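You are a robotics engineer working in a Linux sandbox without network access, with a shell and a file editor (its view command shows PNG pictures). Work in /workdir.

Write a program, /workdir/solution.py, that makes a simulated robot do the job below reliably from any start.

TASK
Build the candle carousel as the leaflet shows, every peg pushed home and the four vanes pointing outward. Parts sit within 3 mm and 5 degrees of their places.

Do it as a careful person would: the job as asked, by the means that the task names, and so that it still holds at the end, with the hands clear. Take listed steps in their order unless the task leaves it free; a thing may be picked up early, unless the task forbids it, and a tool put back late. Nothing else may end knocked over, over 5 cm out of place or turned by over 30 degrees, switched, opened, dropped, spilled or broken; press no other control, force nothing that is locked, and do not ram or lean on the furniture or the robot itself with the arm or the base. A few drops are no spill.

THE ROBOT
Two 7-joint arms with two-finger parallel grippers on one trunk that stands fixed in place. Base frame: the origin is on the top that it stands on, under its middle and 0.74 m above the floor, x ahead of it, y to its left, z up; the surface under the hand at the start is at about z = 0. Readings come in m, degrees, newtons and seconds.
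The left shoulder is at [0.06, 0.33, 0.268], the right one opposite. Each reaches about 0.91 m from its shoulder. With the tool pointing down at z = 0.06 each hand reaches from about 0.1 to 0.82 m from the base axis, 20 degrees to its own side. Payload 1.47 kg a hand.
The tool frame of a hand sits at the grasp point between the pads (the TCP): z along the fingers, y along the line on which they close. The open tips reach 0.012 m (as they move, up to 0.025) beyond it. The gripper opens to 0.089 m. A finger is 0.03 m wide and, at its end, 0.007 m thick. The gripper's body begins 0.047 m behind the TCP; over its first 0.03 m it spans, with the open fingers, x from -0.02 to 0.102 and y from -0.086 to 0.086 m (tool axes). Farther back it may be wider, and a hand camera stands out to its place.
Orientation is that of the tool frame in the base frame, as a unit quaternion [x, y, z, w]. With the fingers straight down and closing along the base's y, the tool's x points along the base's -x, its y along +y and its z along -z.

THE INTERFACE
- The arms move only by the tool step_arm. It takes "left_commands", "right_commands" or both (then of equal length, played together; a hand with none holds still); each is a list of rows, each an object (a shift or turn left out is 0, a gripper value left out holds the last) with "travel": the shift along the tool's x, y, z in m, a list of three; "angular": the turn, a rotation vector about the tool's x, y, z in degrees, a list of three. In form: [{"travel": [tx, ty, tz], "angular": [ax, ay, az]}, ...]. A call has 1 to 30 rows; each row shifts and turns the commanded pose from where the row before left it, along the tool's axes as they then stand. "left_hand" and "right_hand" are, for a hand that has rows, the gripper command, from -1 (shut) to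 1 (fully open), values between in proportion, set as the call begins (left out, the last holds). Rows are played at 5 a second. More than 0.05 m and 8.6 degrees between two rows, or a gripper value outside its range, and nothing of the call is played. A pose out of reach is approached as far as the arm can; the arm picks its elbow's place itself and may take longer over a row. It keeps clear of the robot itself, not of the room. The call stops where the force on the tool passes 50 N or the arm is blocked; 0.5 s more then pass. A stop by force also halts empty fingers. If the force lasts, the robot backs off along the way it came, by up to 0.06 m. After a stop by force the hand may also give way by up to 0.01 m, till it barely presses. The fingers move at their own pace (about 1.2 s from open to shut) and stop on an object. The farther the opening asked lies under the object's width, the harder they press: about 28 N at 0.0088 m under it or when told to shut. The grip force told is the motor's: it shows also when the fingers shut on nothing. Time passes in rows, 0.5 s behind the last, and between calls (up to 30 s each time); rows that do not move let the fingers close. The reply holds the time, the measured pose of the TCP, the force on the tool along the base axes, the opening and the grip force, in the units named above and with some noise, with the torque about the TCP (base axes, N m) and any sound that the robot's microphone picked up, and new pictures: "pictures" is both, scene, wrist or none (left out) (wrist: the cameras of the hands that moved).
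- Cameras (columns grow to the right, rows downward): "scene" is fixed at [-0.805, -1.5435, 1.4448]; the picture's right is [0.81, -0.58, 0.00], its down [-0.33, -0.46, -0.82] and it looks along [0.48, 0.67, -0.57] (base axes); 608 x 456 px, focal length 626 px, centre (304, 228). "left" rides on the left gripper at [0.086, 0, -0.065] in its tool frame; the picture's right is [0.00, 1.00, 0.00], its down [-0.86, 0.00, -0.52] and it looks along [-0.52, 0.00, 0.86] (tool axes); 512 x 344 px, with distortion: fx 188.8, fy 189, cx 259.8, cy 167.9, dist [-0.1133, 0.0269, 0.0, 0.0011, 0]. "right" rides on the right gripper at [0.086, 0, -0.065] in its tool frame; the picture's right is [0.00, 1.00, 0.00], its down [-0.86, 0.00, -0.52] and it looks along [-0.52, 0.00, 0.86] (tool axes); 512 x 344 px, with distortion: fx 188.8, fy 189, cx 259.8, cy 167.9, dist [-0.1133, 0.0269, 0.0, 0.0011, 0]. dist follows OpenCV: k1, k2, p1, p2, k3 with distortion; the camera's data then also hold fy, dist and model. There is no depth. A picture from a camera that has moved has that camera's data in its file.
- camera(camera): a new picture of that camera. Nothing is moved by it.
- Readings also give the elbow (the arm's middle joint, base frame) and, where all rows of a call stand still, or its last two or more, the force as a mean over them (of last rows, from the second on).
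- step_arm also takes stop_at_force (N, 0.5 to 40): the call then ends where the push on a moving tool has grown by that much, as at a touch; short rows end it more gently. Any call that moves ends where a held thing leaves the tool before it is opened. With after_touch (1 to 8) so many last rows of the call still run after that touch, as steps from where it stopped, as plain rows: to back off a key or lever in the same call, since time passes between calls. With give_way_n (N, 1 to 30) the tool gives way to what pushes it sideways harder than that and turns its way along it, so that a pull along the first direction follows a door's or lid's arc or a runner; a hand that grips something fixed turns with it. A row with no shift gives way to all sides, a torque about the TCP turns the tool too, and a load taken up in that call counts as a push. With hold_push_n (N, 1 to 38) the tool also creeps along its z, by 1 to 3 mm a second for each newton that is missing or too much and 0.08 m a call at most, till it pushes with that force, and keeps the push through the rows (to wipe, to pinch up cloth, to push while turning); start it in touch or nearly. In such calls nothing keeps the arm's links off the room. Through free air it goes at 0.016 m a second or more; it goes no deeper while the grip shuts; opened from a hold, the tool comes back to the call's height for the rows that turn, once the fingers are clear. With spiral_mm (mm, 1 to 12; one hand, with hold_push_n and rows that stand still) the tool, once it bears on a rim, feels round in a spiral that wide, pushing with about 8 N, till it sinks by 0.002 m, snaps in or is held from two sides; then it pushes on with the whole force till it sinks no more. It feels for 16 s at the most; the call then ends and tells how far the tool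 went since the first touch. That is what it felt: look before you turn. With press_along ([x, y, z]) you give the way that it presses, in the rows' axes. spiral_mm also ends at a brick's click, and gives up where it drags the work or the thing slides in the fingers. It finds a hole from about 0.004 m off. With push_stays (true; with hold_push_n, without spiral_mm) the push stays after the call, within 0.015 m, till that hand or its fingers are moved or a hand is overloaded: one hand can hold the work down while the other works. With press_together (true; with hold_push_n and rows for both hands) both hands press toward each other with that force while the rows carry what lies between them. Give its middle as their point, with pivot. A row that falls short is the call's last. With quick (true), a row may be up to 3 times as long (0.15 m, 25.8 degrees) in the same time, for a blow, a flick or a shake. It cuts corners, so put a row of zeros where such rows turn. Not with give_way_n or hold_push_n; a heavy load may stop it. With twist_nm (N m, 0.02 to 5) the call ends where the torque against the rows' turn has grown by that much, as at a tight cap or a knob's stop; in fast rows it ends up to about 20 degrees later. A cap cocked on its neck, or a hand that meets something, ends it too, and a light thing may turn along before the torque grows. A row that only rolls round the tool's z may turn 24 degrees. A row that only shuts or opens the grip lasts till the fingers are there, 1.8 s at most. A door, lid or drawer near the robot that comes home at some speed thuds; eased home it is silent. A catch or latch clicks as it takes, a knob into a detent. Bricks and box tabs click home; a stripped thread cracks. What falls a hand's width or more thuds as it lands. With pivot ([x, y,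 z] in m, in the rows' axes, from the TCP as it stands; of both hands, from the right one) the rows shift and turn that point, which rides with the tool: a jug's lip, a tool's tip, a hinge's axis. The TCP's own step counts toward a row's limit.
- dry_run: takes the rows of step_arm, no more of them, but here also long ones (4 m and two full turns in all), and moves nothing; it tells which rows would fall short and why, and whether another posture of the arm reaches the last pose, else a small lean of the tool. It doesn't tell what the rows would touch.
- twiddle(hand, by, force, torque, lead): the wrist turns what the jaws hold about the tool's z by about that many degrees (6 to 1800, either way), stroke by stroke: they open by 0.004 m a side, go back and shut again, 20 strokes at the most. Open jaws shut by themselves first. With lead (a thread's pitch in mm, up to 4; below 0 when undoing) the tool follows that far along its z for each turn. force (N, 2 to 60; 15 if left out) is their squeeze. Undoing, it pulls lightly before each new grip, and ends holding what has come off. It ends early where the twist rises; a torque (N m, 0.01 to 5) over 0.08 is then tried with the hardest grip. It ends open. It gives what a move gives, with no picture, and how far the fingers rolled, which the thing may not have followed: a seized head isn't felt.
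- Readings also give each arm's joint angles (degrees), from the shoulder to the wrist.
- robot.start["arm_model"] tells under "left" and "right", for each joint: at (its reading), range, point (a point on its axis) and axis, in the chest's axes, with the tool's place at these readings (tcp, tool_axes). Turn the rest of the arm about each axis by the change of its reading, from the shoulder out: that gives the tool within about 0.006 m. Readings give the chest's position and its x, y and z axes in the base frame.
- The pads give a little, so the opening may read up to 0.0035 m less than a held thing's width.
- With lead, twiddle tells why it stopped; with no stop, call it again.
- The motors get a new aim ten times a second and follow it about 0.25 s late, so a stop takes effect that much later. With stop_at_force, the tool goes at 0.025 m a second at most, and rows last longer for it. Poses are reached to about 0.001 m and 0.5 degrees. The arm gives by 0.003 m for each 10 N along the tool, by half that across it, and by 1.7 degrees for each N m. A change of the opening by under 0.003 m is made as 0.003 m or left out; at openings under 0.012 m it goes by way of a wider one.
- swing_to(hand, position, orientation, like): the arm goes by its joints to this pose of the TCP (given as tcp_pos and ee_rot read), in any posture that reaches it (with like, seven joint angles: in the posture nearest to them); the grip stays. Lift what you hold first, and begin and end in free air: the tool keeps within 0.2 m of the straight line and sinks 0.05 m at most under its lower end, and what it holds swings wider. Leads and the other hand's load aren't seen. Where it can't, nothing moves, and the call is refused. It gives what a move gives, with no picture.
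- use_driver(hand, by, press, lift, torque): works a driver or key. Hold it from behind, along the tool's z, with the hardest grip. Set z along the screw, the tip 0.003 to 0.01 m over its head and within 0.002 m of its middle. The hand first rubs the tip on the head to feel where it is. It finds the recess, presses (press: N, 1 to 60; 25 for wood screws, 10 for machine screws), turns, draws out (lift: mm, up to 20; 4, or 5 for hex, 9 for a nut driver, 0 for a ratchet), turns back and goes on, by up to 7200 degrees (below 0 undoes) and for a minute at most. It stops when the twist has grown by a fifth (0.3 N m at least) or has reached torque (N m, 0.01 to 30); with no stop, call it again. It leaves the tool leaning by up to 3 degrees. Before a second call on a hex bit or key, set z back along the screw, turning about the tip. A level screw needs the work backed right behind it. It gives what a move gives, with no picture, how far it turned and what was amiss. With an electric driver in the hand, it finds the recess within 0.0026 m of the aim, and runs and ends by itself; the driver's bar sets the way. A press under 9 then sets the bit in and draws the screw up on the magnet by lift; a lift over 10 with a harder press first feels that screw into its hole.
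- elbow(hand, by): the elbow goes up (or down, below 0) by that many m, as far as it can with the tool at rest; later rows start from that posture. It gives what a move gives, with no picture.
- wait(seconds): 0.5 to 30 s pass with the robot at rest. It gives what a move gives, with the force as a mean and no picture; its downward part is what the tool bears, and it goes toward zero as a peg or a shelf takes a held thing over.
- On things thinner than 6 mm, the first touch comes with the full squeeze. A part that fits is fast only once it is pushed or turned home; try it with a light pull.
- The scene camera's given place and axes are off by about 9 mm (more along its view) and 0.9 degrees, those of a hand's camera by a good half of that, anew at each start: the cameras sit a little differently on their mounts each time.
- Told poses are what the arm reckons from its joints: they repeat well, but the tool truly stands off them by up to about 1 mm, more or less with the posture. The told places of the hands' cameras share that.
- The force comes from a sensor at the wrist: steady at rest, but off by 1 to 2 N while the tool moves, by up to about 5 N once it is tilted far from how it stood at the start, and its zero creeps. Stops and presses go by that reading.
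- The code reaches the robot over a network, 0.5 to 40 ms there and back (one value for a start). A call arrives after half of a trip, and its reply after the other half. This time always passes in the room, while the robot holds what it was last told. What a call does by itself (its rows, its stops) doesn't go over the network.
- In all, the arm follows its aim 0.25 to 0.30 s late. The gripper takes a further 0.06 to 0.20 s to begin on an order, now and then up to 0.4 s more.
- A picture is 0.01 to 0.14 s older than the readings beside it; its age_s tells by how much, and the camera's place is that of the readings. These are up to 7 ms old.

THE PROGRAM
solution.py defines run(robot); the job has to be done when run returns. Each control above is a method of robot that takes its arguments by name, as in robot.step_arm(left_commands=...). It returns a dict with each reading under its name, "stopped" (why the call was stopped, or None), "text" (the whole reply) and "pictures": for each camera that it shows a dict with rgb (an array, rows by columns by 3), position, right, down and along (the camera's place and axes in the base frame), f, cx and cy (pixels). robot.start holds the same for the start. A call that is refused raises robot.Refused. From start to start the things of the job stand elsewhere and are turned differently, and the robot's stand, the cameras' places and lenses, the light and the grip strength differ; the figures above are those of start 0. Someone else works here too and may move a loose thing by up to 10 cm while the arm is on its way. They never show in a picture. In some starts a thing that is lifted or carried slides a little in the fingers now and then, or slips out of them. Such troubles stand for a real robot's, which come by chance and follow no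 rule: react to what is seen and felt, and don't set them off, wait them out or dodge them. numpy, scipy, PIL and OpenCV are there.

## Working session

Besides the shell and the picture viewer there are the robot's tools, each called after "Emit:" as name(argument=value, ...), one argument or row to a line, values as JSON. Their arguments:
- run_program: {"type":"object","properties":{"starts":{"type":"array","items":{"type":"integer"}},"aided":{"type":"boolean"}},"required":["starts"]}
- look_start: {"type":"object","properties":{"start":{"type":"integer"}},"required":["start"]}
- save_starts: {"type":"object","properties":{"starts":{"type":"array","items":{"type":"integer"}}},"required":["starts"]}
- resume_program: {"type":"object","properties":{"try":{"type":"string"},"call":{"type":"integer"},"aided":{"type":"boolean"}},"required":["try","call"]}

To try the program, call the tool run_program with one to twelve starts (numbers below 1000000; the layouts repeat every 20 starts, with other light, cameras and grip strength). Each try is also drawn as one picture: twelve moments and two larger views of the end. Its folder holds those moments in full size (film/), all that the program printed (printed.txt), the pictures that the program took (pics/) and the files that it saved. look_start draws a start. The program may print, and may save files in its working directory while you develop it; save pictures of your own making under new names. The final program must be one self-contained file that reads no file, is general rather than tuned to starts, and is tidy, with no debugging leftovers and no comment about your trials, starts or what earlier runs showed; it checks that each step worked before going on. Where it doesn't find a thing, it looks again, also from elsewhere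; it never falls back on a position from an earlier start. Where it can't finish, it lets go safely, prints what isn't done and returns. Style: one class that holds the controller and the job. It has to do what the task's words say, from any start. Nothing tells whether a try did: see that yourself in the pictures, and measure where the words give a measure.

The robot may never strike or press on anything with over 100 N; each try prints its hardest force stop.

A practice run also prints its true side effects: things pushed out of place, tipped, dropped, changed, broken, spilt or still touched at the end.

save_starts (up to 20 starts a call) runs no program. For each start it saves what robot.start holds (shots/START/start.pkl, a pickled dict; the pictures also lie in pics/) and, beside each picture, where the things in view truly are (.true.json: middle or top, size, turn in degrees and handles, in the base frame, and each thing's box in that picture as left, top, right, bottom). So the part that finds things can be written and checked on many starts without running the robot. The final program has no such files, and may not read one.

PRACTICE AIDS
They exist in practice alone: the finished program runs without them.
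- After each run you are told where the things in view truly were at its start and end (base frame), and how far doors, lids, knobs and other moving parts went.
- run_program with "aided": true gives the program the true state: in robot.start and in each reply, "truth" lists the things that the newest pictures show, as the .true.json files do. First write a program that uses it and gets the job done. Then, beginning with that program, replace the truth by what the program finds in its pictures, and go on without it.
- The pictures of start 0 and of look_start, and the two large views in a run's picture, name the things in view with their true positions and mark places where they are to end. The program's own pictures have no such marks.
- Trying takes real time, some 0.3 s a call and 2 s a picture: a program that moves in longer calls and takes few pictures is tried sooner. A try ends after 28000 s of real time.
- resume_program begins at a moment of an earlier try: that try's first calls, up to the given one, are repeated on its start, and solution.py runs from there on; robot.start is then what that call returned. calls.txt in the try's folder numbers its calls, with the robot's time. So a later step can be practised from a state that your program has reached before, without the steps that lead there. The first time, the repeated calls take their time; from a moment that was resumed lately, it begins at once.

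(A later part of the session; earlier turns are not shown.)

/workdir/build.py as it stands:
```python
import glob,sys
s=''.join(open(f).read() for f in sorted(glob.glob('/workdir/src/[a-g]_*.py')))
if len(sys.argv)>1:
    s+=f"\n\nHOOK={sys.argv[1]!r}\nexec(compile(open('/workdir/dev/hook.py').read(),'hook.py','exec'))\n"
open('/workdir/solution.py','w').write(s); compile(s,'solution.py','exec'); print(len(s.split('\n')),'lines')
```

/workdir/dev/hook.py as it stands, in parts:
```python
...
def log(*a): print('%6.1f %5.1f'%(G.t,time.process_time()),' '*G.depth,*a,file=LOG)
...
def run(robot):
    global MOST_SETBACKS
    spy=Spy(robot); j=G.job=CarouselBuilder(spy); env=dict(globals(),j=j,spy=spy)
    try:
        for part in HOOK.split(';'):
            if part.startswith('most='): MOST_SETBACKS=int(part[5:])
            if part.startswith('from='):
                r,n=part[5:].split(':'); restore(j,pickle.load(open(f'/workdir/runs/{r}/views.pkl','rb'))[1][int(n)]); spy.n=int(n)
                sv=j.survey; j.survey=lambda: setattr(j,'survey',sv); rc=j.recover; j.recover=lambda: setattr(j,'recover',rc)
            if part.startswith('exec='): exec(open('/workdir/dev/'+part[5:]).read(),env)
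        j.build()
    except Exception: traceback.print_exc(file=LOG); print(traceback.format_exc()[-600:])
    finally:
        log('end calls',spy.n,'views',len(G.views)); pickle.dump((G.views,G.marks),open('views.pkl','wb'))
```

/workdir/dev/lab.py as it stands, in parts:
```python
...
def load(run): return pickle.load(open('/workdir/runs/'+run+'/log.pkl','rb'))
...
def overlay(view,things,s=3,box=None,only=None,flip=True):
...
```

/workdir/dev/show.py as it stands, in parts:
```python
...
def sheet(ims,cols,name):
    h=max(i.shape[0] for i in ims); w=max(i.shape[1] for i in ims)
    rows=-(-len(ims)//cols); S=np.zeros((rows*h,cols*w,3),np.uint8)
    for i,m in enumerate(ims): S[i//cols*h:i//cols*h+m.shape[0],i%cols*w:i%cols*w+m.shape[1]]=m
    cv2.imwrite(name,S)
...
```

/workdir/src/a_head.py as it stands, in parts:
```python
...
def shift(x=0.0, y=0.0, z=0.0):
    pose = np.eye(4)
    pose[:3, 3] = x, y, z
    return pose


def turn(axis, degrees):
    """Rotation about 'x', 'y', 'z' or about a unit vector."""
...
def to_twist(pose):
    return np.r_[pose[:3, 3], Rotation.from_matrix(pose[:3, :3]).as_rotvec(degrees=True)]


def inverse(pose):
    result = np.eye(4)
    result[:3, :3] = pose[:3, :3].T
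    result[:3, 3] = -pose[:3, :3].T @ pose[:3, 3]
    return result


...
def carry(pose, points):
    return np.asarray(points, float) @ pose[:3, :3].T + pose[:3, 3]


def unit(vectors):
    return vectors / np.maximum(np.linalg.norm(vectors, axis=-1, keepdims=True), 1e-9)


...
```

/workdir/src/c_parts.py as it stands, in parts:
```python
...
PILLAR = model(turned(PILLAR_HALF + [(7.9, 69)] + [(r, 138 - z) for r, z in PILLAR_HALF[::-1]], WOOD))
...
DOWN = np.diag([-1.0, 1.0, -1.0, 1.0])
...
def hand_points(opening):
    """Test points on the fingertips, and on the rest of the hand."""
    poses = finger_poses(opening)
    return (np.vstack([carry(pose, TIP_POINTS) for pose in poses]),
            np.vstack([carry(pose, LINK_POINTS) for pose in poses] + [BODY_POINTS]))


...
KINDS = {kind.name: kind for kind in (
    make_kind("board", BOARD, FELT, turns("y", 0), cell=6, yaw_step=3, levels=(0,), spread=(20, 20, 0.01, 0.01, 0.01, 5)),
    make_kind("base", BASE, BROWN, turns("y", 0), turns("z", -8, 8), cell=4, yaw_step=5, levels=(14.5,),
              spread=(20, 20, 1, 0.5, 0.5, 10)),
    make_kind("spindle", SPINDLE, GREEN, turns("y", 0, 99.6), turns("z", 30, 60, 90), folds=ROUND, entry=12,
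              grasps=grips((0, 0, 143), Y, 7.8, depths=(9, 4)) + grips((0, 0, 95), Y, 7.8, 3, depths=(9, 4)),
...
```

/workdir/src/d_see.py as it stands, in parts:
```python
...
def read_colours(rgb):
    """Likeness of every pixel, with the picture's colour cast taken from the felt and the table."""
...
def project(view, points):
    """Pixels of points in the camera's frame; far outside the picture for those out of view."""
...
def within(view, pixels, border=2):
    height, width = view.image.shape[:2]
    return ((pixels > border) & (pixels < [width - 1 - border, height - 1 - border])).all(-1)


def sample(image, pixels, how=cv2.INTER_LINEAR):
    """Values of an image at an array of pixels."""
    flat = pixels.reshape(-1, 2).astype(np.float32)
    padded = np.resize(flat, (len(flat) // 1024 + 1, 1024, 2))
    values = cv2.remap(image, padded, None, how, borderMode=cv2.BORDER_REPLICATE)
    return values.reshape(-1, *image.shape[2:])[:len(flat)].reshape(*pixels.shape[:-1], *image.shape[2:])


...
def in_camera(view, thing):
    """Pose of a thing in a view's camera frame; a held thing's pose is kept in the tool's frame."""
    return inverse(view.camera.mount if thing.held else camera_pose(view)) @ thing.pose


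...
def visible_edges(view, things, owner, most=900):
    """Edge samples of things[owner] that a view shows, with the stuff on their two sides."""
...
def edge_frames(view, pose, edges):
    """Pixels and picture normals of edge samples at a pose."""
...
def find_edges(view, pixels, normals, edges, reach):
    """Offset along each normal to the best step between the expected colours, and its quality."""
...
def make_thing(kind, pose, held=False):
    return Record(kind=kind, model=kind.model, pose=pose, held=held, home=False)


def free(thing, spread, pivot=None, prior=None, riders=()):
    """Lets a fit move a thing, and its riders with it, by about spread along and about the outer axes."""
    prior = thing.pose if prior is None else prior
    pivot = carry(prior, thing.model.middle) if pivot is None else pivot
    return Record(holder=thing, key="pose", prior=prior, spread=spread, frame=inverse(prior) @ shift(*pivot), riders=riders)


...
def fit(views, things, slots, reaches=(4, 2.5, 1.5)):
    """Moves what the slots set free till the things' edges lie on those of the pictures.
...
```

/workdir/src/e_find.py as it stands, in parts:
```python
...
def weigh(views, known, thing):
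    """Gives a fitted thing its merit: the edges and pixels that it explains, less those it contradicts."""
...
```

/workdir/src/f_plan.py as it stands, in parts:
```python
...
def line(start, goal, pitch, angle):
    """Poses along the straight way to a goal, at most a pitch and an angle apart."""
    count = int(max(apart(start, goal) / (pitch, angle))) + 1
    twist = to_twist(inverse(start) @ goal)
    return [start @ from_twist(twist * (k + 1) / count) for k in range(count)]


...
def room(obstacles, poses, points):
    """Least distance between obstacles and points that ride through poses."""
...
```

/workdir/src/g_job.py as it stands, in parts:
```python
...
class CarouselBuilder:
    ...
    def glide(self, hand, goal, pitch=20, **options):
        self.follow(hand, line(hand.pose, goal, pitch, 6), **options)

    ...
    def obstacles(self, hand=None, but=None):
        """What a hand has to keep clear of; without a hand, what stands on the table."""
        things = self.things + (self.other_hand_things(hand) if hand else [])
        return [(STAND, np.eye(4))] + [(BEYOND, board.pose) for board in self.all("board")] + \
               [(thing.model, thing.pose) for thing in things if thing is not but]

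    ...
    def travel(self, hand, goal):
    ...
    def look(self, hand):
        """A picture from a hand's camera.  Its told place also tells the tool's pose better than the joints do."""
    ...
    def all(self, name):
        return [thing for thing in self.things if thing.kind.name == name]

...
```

```bash
cd /workdir && cat dev/show.py; cat >> dev/lab.py <<'EOF'

def unsnap(d):
    t=make_thing(KINDS[d['kind']],d['pose'],d['held']); t.home=d['home']; return t
def runviews(run):
    d=glob.glob('/workdir/runs/'+run+'*')[0] if '_' not in run else '/workdir/runs/'+run
    return pickle.load(open(d+'/views.pkl','rb'))[0]
def getview(V,k,after=False):
    """view k, the things then (or at the next view), the load"""
    d=V[k]; s=V[min(k+after,len(V)-1)]['state']; h=s['hands'][d['hand']]
    rgb=cv2.imdecode(d['png'],cv2.IMREAD_COLOR)
    v=Record(image=np.float32(rgb)/255,rgb=rgb,looks=read_colours(rgb),tool=d['tool'],slack=np.eye(4),camera=Record(mount=h['mount']),lens=d['lens'],opening=d['opening'],truth=d['truth'],site=h['site'])
    return v,[unsnap(x) for x in s['things']],h['load'] and unsnap(h['load'])
EOF
cat > dev/v.py <<'EOF'
# python3 v.py RUN k[:x0,y0,x1,y1] ... ; raw + overlay
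from lab import *
V=runviews(sys.argv[1]); ims=[]
for a in sys.argv[2:]:
    after=a.endswith('+'); a=a.rstrip('+')
    k,_,b=a.partition(':'); v,T,L=getview(V,int(k),after); box=tuple(map(int,b.split(','))) if b else None
    s=1.5 if box is None else min(760/(box[2]-box[0]),600/(box[3]-box[1]))
    ims.append(overlay(v,[],s,box)); ims.append(overlay(v,T+([L] if L else []),s,box))
rows=[np.hstack(ims[i:i+2]) for i in range(0,len(ims),2)]; w=max(r.shape[1] for r in rows)
cv2.imwrite('/workdir/pics/a.png',np.vstack([np.pad(r,((0,0),(0,w-r.shape[1]),(0,0))) for r in rows]))
EOF
cd dev && timeout 100 python3 v.py 014_start15 13:150,60,370,260 14:150,60,370,260
```

```text
import pickle,cv2,numpy as np,sys
def sheet(ims,cols,name):
    h=max(i.shape[0] for i in ims); w=max(i.shape[1] for i in ims)
    rows=-(-len(ims)//cols); S=np.zeros((rows*h,cols*w,3),np.uint8)
    for i,m in enumerate(ims): S[i//cols*h:i//cols*h+m.shape[0],i%cols*w:i%cols*w+m.shape[1]]=m
    cv2.imwrite(name,S)
if __name__=='__main__':
    L=pickle.load(open(sys.argv[1]+'/log.pkl','rb'))
    sc=float(sys.argv[2]); cols=int(sys.argv[3]); idx=[int(a) for a in sys.argv[4:]] or range(len(L))
    ims=[]
    for i in idx:
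        p=L[i]; m=p['rgb'][:,:,::-1] if p['cam']=='scene' else p['rgb'][::-1,::-1,::-1]
        m=cv2.resize(m,None,fx=sc,fy=sc,interpolation=cv2.INTER_CUBIC)
        cv2.putText(m,f"{i} {p['tag']}",(5,15),0,0.5,(0,255,255),1); ims.append(m)
    sheet(ims,cols,'/workdir/pics/a.png')
```

View /workdir/pics/a.png

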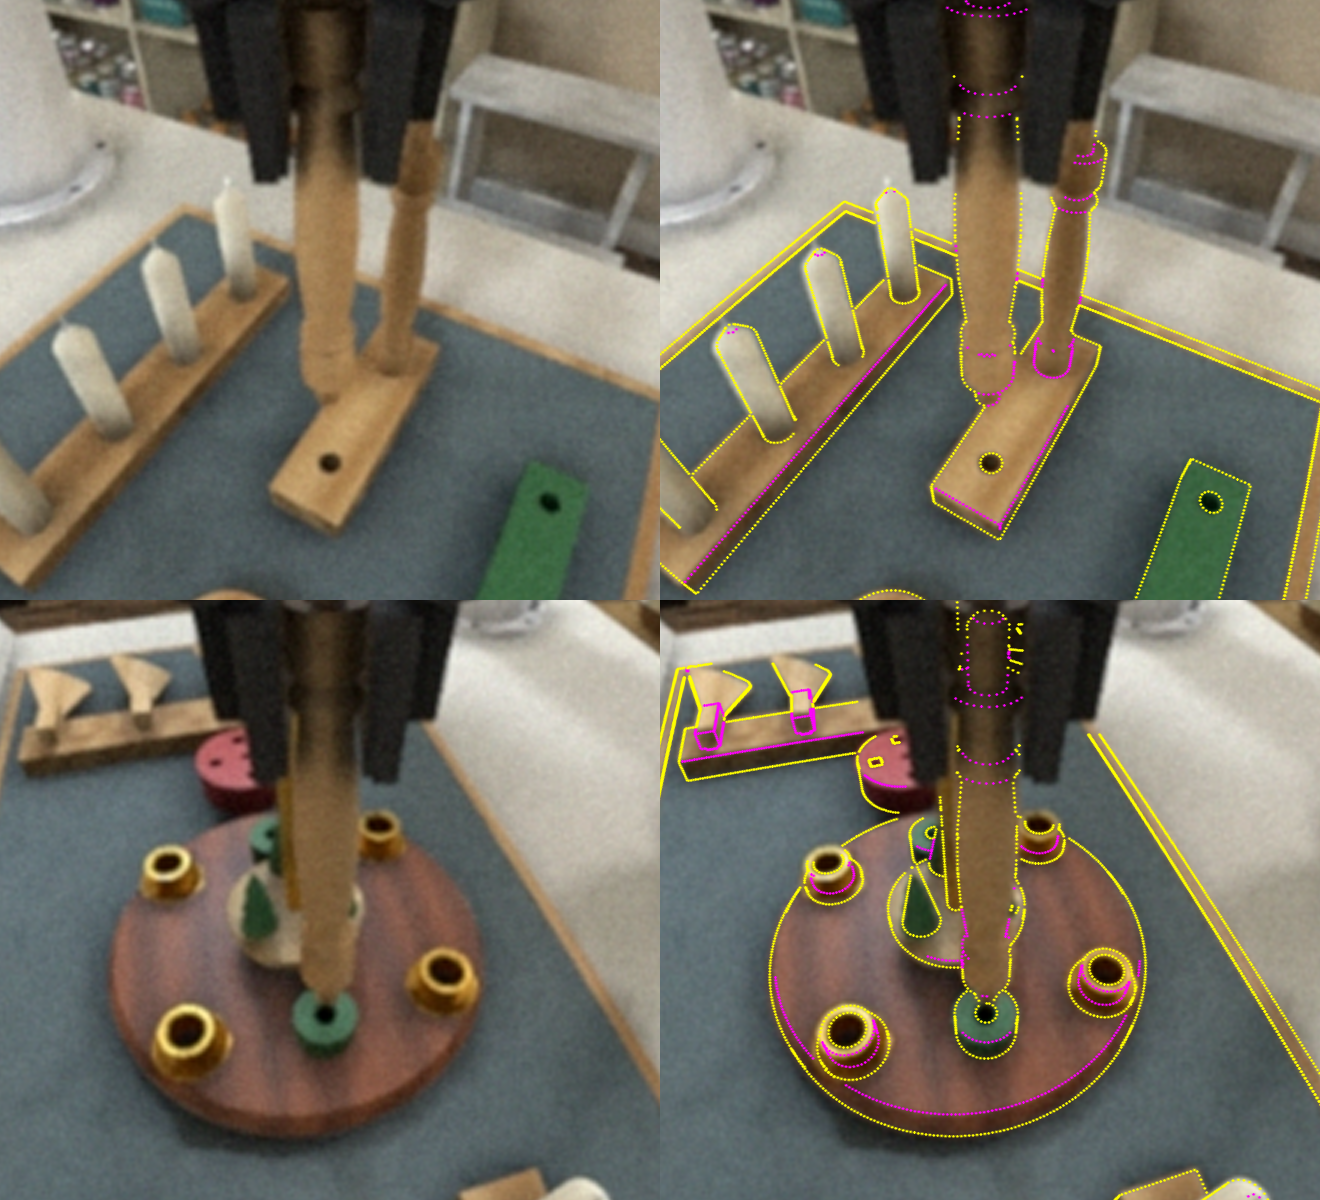

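```bash
cd /workdir/dev && timeout 100 python3 v.py 014_start15 13:200,110,320,290 12:190,100,330,290
```

```text
(no output)
```

View /workdir/pics/a.png

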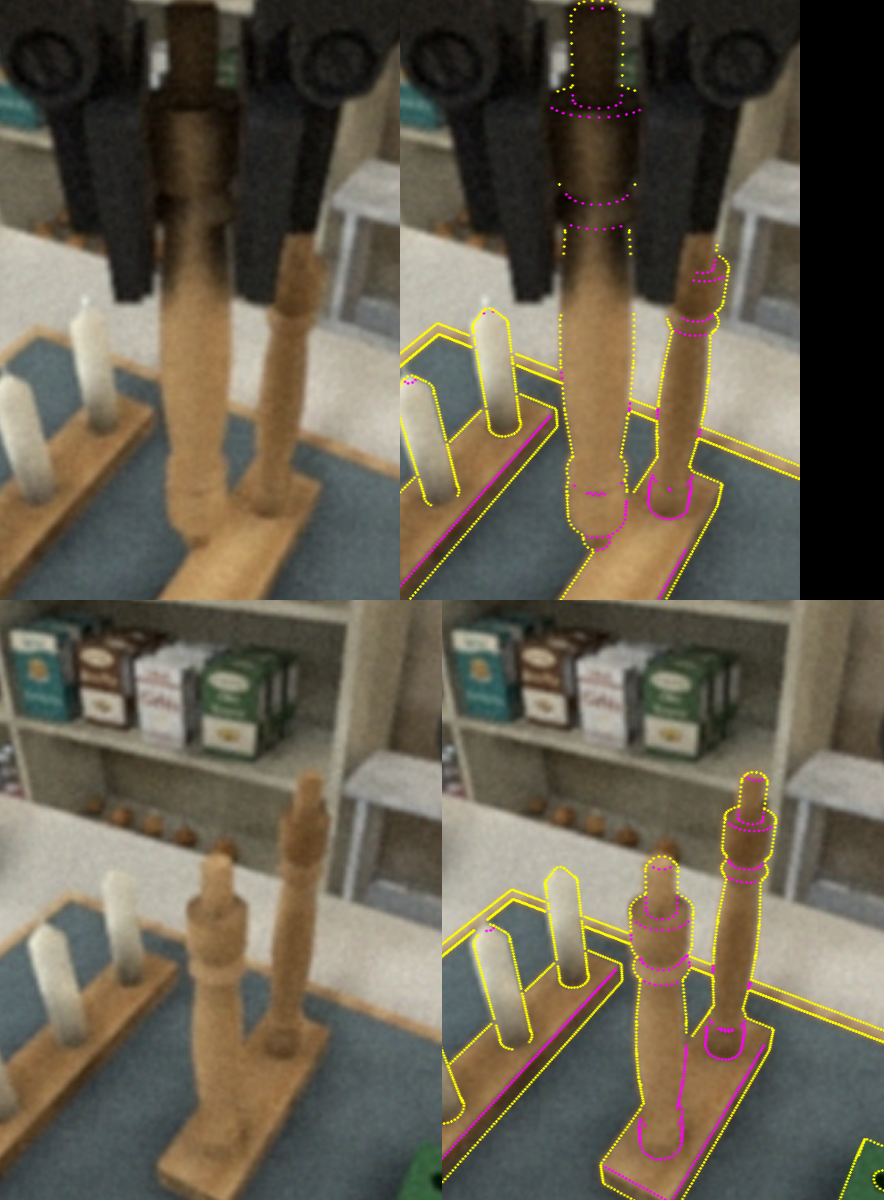

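```bash
cd /workdir/dev && cat > p1.py <<'EOF'
from lab import *
rows=[]
def resid(v,T,t):
    e=visible_edges(v,T+[t],len(T),5000)
    pose=in_camera(v,t); px,n=edge_frames(v,pose,e); off,q=find_edges(v,px,n,e,3)
    P=carry(pose,e.points); mm=np.linalg.norm(P,axis=1)/v.lens[0]
    out=np.where(e.own[:,0]&~e.own[:,1],1,np.where(e.own[:,1]&~e.own[:,0],-1,0))
    bg=np.where(out>0,e.sides[:,1],e.sides[:,0])
    fl=np.abs(e.tangents[:,2])>.5
    return np.c_[e.points[:,2],off*out*mm,q,bg,off*out,fl,mm][out!=0]
for run,ks in (('014_start15',(0,1,2,3,8,9,12,13)),('014_start3',(0,1,2,3,8,9,10,11,16,17,20,21))):
    V=runviews(run)
    for k in ks:
        v,T,L=getview(V,k)
        if not T: T=getview(V,16 if run.endswith('3') else 8)[1]; v.camera=getview(V,16 if run.endswith('3') else 8)[0].camera
        for t in [t for t in T if t.kind.name=='pillar']+([L] if L and L.kind.name=='pillar' else []):
            O=[o for o in T if o is not t]
            if not t.held: fit([v],O+[t],[free(t,(1,1,.3,.2,.2,.1))],(2,1.5))
            r=resid(v,O,t); rows.append(np.c_[r,np.full(len(r),t.held)])
R=np.vstack(rows); R=R[(R[:,2]>.3)&(R[:,5]>0)]
for z in range(0,138,4):
    s=''
    for m in ((R[:,6]>.9)&(R[:,7]==0),(R[:,6]<=.9)&(R[:,7]==0),R[:,7]>0):
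        a=R[m&(R[:,0]>=z)&(R[:,0]<z+4)]
        s+='   n %3d mm %5.2f px %5.2f'%(len(a),np.median(a[:,1]) if len(a) else 0,np.median(a[:,4]) if len(a) else 0)
    print(z,s)
EOF
timeout 200 python3 p1.py
```

```text
0    n   0 mm  0.00 px  0.00   n   0 mm  0.00 px  0.00   n   6 mm -0.36 px -0.39
4    n   0 mm  0.00 px  0.00   n   0 mm  0.00 px  0.00   n   0 mm  0.00 px  0.00
8    n   0 mm  0.00 px  0.00   n   0 mm  0.00 px  0.00   n   0 mm  0.00 px  0.00
12    n  39 mm -0.47 px -0.23   n   0 mm  0.00 px  0.00   n   2 mm  0.59 px  0.64
16    n 128 mm -0.37 px -0.19   n   0 mm  0.00 px  0.00   n   6 mm  0.11 px  0.12
20    n 139 mm -0.40 px -0.23   n   0 mm  0.00 px  0.00   n   7 mm  0.13 px  0.14
24    n  45 mm -0.59 px -0.37   n   0 mm  0.00 px  0.00   n   3 mm  0.16 px  0.18
28    n   1 mm  3.93 px  1.72   n   0 mm  0.00 px  0.00   n   0 mm  0.00 px  0.00
32    n  13 mm  0.94 px  0.68   n   0 mm  0.00 px  0.00   n   4 mm  0.71 px  0.82
36    n  15 mm  1.10 px  0.74   n   0 mm  0.00 px  0.00   n   4 mm  0.88 px  1.05
40    n  81 mm  0.35 px  0.25   n   0 mm  0.00 px  0.00   n  12 mm -0.05 px -0.06
44    n  68 mm  0.20 px  0.16   n   0 mm  0.00 px  0.00   n   8 mm -0.03 px -0.04
48    n 129 mm  0.14 px  0.09   n   0 mm  0.00 px  0.00   n  10 mm -0.04 px -0.05
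52    n 136 mm -0.05 px -0.03   n   0 mm  0.00 px  0.00   n  12 mm -0.12 px -0.15
56    n  91 mm -0.07 px -0.04   n   0 mm  0.00 px  0.00   n   8 mm -0.20 px -0.26
60    n 142 mm -0.03 px -0.02   n   0 mm  0.00 px  0.00   n  12 mm -0.16 px -0.23
64    n  96 mm  0.01 px  0.01   n   0 mm  0.00 px  0.00   n   8 mm -0.05 px -0.08
68    n 148 mm  0.02 px  0.01   n   0 mm  0.00 px  0.00   n  12 mm -0.08 px -0.13
72    n 100 mm -0.01 px -0.00   n   0 mm  0.00 px  0.00   n   8 mm -0.09 px -0.13
76    n 159 mm -0.04 px -0.03   n   0 mm  0.00 px  0.00   n  12 mm -0.12 px -0.18
80    n 166 mm -0.18 px -0.13   n   2 mm  0.10 px  0.11   n   7 mm  0.10 px  0.16
84    n 102 mm -0.06 px -0.04   n   2 mm  0.68 px  0.76   n   2 mm  0.23 px  0.37
88    n 144 mm  0.03 px  0.02   n   6 mm  0.38 px  0.43   n   3 mm  1.68 px  2.73
92    n 118 mm -0.16 px -0.11   n   6 mm  0.03 px  0.04   n   4 mm -0.27 px -0.44
96    n  59 mm -0.14 px -0.08   n   8 mm  0.04 px  0.04   n   6 mm -0.59 px -0.99
100    n  37 mm  0.07 px  0.06   n   4 mm  0.16 px  0.19   n   7 mm -0.61 px -1.04
104    n  43 mm -0.02 px -0.02   n   3 mm  0.18 px  0.21   n   2 mm -0.07 px -0.13
108    n   5 mm -0.14 px -0.13   n   0 mm  0.00 px  0.00   n   3 mm  0.40 px  0.68
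112    n 131 mm  0.08 px  0.06   n  12 mm -0.05 px -0.07   n   0 mm  0.00 px  0.00
116    n 182 mm  0.01 px  0.00   n  11 mm -0.20 px -0.26   n   0 mm  0.00 px  0.00
120    n 186 mm -0.07 px -0.06   n  12 mm -0.20 px -0.26   n   0 mm  0.00 px  0.00
124    n   6 mm -0.05 px -0.05   n   0 mm  0.00 px  0.00   n   8 mm -0.03 px -0.05
128    n  42 mm  0.27 px  0.20   n   8 mm  0.11 px  0.14   n   8 mm  0.04 px  0.07
132    n 102 mm  0.03 px  0.02   n  12 mm -0.01 px -0.01   n  12 mm -0.05 px -0.10
136    n  30 mm  0.24 px  0.19   n   3 mm  0.53 px  0.74   n   4 mm  0.54 px  1.00
```

```bash
cd /workdir/dev && cat > p2.py <<'EOF'
from lab import *
ims=[]
for run,ks in (('014_start15',(1,2,3,8,9,13)),('014_start3',(1,2,3,8,9,10,11,16,17,21))):
    V=runviews(run)
    for k in ks:
        v,T,L=getview(V,k)
        if not T: T=getview(V,16 if run.endswith('3') else 8)[1]; v.camera=getview(V,16 if run.endswith('3') else 8)[0].camera
        for t in [t for t in T if t.kind.name=='pillar']:
            O=[o for o in T if o is not t]
            fit([v],O+[t],[free(t,(1,1,.3,.2,.2,.1))],(2,1.5))
            P=in_camera(v,t); eye=inverse(P)[:3,3]; el=np.degrees(np.arctan2(eye[2]-35,np.hypot(*eye[:2]))); d=np.linalg.norm(eye-(0,0,35))
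            if el>58: continue
            side=unit(np.cross(Z,eye)); zz,ss=np.meshgrid(np.arange(145,-5,-.2),np.arange(-13,13,.2),indexing='ij')
            px=project(v,carry(P,zz[...,None]*Z+ss[...,None]*side)); 
            if not within(v,px[400:,65]).all(): continue
            m=np.uint8(np.clip(sample(v.image,px,cv2.INTER_CUBIC)*255,0,255))[:,:,::-1].copy()
            for z in range(0,140,10): cv2.line(m,(0,int((145-z)*5)),(8,int((145-z)*5)),(0,255,255))
            cv2.putText(m,'%.0f %.0f'%(el,d),(10,15),0,.5,(0,255,255)); ims.append((el,m))
ims.sort(key=lambda a:a[0]); sheet([m for _,m in ims[:11]],11,'/workdir/pics/a.png')
EOF
timeout 200 python3 p2.py
```

```text
(no output)
```

View /workdir/pics/a.png

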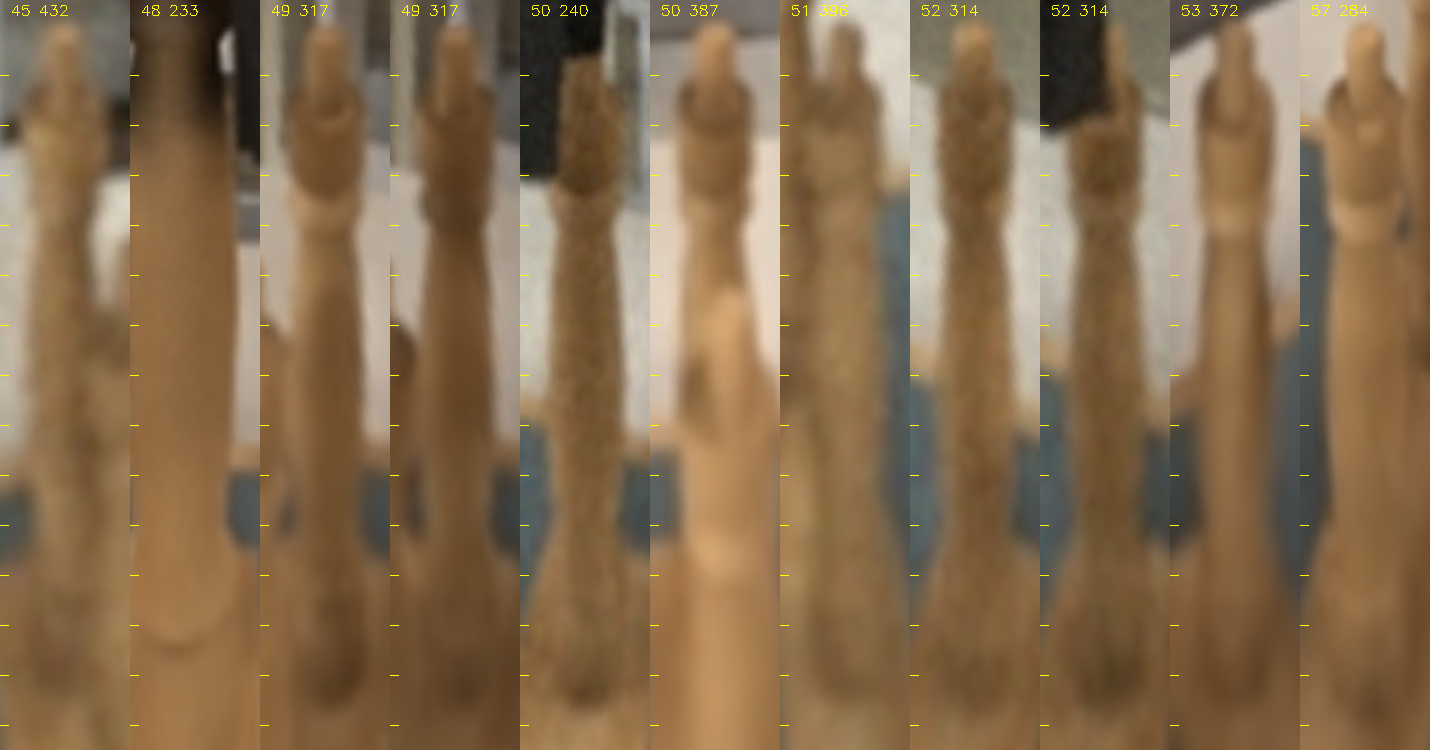

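```bash
cd /workdir && cat > dev/x1.py <<'EOF'
L,R=j.hands
j.travel(L,shift(330,60,330)@turn('z',90)@DOWN@turn('y',0))
j.look(L)
c=carry(L.pose@L.load.pose,(0,0,55))
for d,dz in ((150,10),(130,-15)):
    T=np.eye(4); z=unit(np.array([0,.8,-.6])); x=unit(np.array([0,-.6,-.8])); T[:3,:3]=np.c_[x,np.cross(z,x),z]
    T[:3,3]=c+(0,-d,dz)-(86*x-65*z)
    log('room',room(j.obstacles(R),[T],np.vstack(hand_points(89))))
    if d==150: j.travel(R,shift(y=-80)@T)
    j.glide(R,T); j.look(R)
j.glide(R,shift(y=-80)@T)
raise SystemExit
EOF
sed -i 's/    except Exception: traceback/    except SystemExit: pass\n    except Exception: traceback/' dev/hook.py; python3 build.py "from=014_start15:129;exec=x1.py"
```

```text
1490 lines
```

Emit:
resume_program(
  try="014_start15",
  call=129,
  aided=true,
)

```text
start 15: the program ran to its end; ended at 191 s after 11 calls; force stops 0; side effects: carousel pillar is still touched; picture: runs/015_start15/film.png
truly, at the start (base frame, m): carousel base middle [0.325, 0.025, 0.028], turned -90.0 degrees; tree spindle middle [0.37, 0.165, 0.102], turned -90.0 degrees; turned pillar middle [0.365, 0.24, 0.082], turned -90.0 degrees; turned pillar middle [0.365, 0.295, 0.082], turned -90.0 degrees; yoke bar middle [0.445, 0.215, 0.02], turned -90.0 degrees; rotor hub middle [0.327, -0.105, 0.022], turned 96.0 degrees; wooden vane middle [0.216, -0.226, 0.016], turned 171.0 degrees; wooden vane middle [0.325, -0.203, 0.028], turned -90.0 degrees; wooden vane middle [0.385, -0.203, 0.028], turned -90.0 degrees; wooden vane middle [0.445, -0.203, 0.028], turned -90.0 degrees; carousel candle middle [0.28, 0.165, 0.05], turned -90.0 degrees; carousel candle middle [0.28, 0.21, 0.05], turned -90.0 degrees; carousel candle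 middle [0.28, 0.255, 0.05], turned -90.0 degrees; carousel candle middle [0.28, 0.3, 0.05], turned -90.0 degrees; parts board middle [0.34, 0.025, 0.014], turned -90.0 degrees; leaflet middle [0.6, -0.175, 0.133], turned -90.0 degrees
truly, at the end (base frame, m): carousel base middle [0.325, 0.025, 0.028], turned -90.0 degrees; tree spindle middle [0.325, 0.025, 0.118], turned -120.0 degrees; turned pillar middle [0.33, 0.051, 0.282], turned -121.0 degrees; turned pillar middle [0.365, 0.295, 0.082], turned -90.0 degrees; yoke bar middle [0.445, 0.215, 0.02], turned -90.0 degrees; rotor hub middle [0.327, -0.105, 0.022], turned 96.0 degrees; wooden vane middle [0.216, -0.226, 0.016], turned 171.0 degrees; wooden vane middle [0.325, -0.203, 0.027], turned -90.0 degrees; wooden vane middle [0.385, -0.203, 0.027], turned -90.0 degrees; wooden vane middle [0.445, -0.203, 0.027], turned -90.0 degrees; carousel candle middle [0.28, 0.165, 0.05], turned -90.0 degrees; carousel candle middle [0.28, 0.21, 0.05], turned -90.0 degrees; carousel candle middle [0.28, 0.255, 0.05], turned -90.0 degrees; carousel candle middle [0.28, 0.3, 0.05], turned -90.0 degrees; parts board middle [0.34, 0.025, 0.014], turned -90.0 degrees; leaflet middle [0.6, -0.175, 0.133], turned -90.0 degrees
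```

```bash
cd /workdir/dev; cut -c1-200 ../runs/015_start15/log.txt; cat > p3.py <<'EOF'
from lab import *
V=runviews('015_start15'); v0,T,L=getview(V,0); ims=[]
t=make_thing(L.kind,v0.tool@L.pose)
for k in (1,2):
    v=getview(V,k)[0]
    fit([v],[t],[free(t,(2,2,2,1,1,.1))],(4,2,1.5)); print(t.score, to_twist(inverse(L.pose)@inverse(v0.tool)@t.pose))
    P=in_camera(v,t); eye=inverse(P)[:3,3]; print(eye)
    side=unit(np.cross(Z,eye)); zz,ss=np.meshgrid(np.arange(145,-5,-.125),np.arange(-16,16,.125),indexing='ij')
    px=project(v,carry(P,zz[...,None]*Z+ss[...,None]*side))
    m=np.uint8(np.clip(sample(v.image,px,cv2.INTER_CUBIC)*330,0,255))[:,:,::-1].copy(); m2=m.copy()
    for z in range(0,140,5): cv2.line(m,(0,int((145-z)*8)),(8+8*(z%10==0),int((145-z)*8)),(0,255,255))
    for x0,y0,z0,z1,r0,r1 in PILLAR.cones:
        for s in (-1,1): cv2.line(m2,(int((16+s*r0)*8),int((145-z0)*8)),(int((16+s*r1)*8),int((145-z1)*8)),(0,255,255))
    ims+=[m,m2]
sheet(ims,4,'/workdir/pics/a.png')
EOF
timeout 100 python3 p3.py
```

```text
 178.1   0.8  look 0 left [330  60 331] yaw 90 tilt 0
 178.1   0.8  room -8.27337169598485
 187.6   0.9  look 1 right [331  -3 311] yaw 90 tilt 54
 187.6   0.9  room -7.771658332744664
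 189.6   1.0  look 2 right [330  21 284] yaw 90 tilt 52
 191.4   1.0  end calls 140 views 3
0.6743825495329201 [ 0.47  1.25 -0.16  0.05 -0.02 -0.01]
[  77.21 -133.13   26.18]
0.7337371124761458 [ 0.21  0.64  0.09 -0.03 -0.31 -0.07]
[  63.2  -108.34    8.13]
```

View /workdir/pics/a.png

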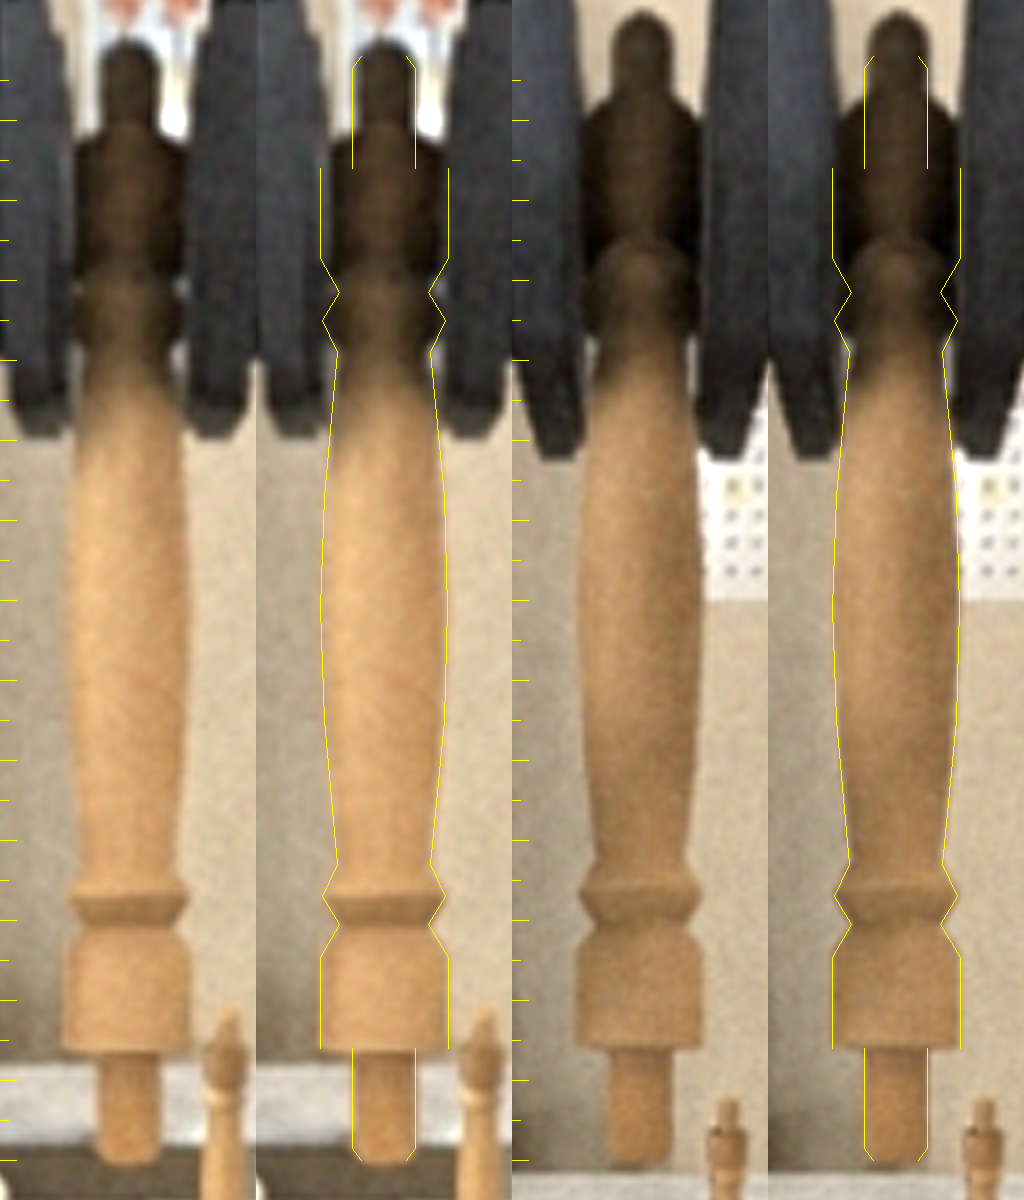

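```bash
cd /workdir/dev && cat > p4.py <<'EOF'
from lab import *
V=runviews('014_start15'); v,T,L0=getview(V,13); ims=[]
for k in (13,14,19,20):
    v,T,L=getview(V,k); site=carry(L0.pose,v.site)
    for slide,swing in ((0,0),(0,-12),(0,12),(8,0),(-8,0),(16,0)):
        t=make_thing(L0.kind,shift(*site+slide*Z)@turn('y',swing)@shift(*-site)@L0.pose,True)
        fit([v],T+[t],[free(t,(3,.7,3,1.5,8,1.5),site)],(10,6,4,2.5,1.5) if slide or swing else (4,2.5,1.5)); weigh([v],T,t)
        print(k,slide,swing,to_twist(shift(*-site)@t.pose@inverse(L0.pose)@shift(*site)),'sc %.2f n %.0f c %.2f merit %.0f'%(t.score,t.shown,t.colour,t.merit))
    t=make_thing(L0.kind,L0.pose,True); e=visible_edges(v,T+[t],len(T)); px,n=edge_frames(v,in_camera(v,t),e); off,q=find_edges(v,px,n,e,2)
    s=5; m=cv2.resize(v.rgb[:,:,::-1],None,fx=s,fy=s,interpolation=cv2.INTER_CUBIC)
    for p,o,nn,qq,w in zip(px,off,n,q,e.weight):
        cv2.circle(m,tuple(np.int32((p+.5)*s)),1+int(2*w),(0,int(255*qq),int(255*(1-qq))),-1); cv2.line(m,tuple(np.int32((p+.5)*s)),tuple(np.int32((p+o*nn+.5)*s)),(255,255,0))
    ims.append(m[115*s:310*s,225*s:295*s][::-1,::-1])
sheet(ims,4,'/workdir/pics/a.png')
EOF
timeout 100 python3 p4.py
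```

```text
13 0 0 [-1.05  0.56  0.13  0.31  0.45 -0.08] sc 0.64 n 131 c 0.62 merit 214
13 0 -12 [ 0.07  0.58 -0.57  0.26 -2.12 -0.04] sc 0.58 n 122 c 0.61 merit 185
13 0 12 [-1.77  0.67  0.32 -0.01  8.21 -0.  ] sc 0.40 n 132 c 0.62 merit 128
13 8 0 [-0.34  0.47  4.93  0.21 -1.03 -0.14] sc 0.62 n 126 c 0.67 merit 256
13 -8 0 [-1.8   0.73 -7.1   0.54  2.77 -0.03] sc 0.54 n 127 c 0.57 merit 108
13 16 0 [ 1.15  0.11 17.46 -0.25 -4.68  0.05] sc 0.46 n 125 c 0.79 merit 310
14 0 0 [ 0.15  0.57  0.19  0.21 -0.15 -0.06] sc 0.52 n 119 c 0.57 merit 69
14 0 -12 [ 0.43  0.55 -0.62 -0.27 -6.23  0.04] sc 0.37 n 110 c 0.55 merit -4
14 0 12 [-1.35  0.48  1.05  0.34 11.34 -0.13] sc 0.34 n 130 c 0.53 merit -50
14 8 0 [-0.26  0.48  4.26  0.12 -0.68 -0.12] sc 0.51 n 121 c 0.59 merit 85
14 -8 0 [ 0.83  0.08 -6.86 -0.1   0.79  0.04] sc 0.50 n 109 c 0.58 merit 94
14 16 0 [ 1.22  0.26 17.56  0.15 -4.23 -0.14] sc 0.36 n 107 c 0.71 merit 158
19 0 0 [ 0.45  0.49 -0.86  0.11 -0.06 -0.03] sc 0.75 n 143 c 0.77 merit 520
19 0 -12 [ 0.72  0.49 -1.01  0.11 -0.24 -0.02] sc 0.76 n 142 c 0.77 merit 518
19 0 12 [-1.72  0.44  0.08  0.08 10.82 -0.03] sc 0.46 n 158 c 0.76 merit 456
19 8 0 [ 0.57  0.38  4.16  0.07 -1.21 -0.09] sc 0.71 n 134 c 0.79 merit 507
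19 -8 0 [-0.56  0.44 -9.03  0.13  2.36  0.04] sc 0.66 n 131 c 0.68 merit 399
19 16 0 [ 0.9  -0.05 18.   -0.46 -3.98  0.18] sc 0.48 n 136 c 0.87 merit 428
20 0 0 [ 0.49  0.4  -1.11  0.09  0.   -0.02] sc 0.49 n 115 c 0.54 merit -17
20 0 -12 [ 0.31  0.4  -1.34 -0.21 -8.9   0.03] sc 0.35 n 94 c 0.50 merit -86
20 0 12 [-1.9   0.42 -0.05  0.02  8.77 -0.01] sc 0.36 n 134 c 0.51 merit -100
20 8 0 [-0.29  0.36  4.6   0.03 -0.67 -0.07] sc 0.48 n 108 c 0.56 merit 22
20 -8 0 [ 0.82 -0.   -6.52 -0.22  0.81  0.06] sc 0.47 n 97 c 0.54 merit -17
20 16 0 [-0.24  0.66 15.74 -0.09 -2.98 -0.19] sc 0.38 n 113 c 0.65 merit 91
```

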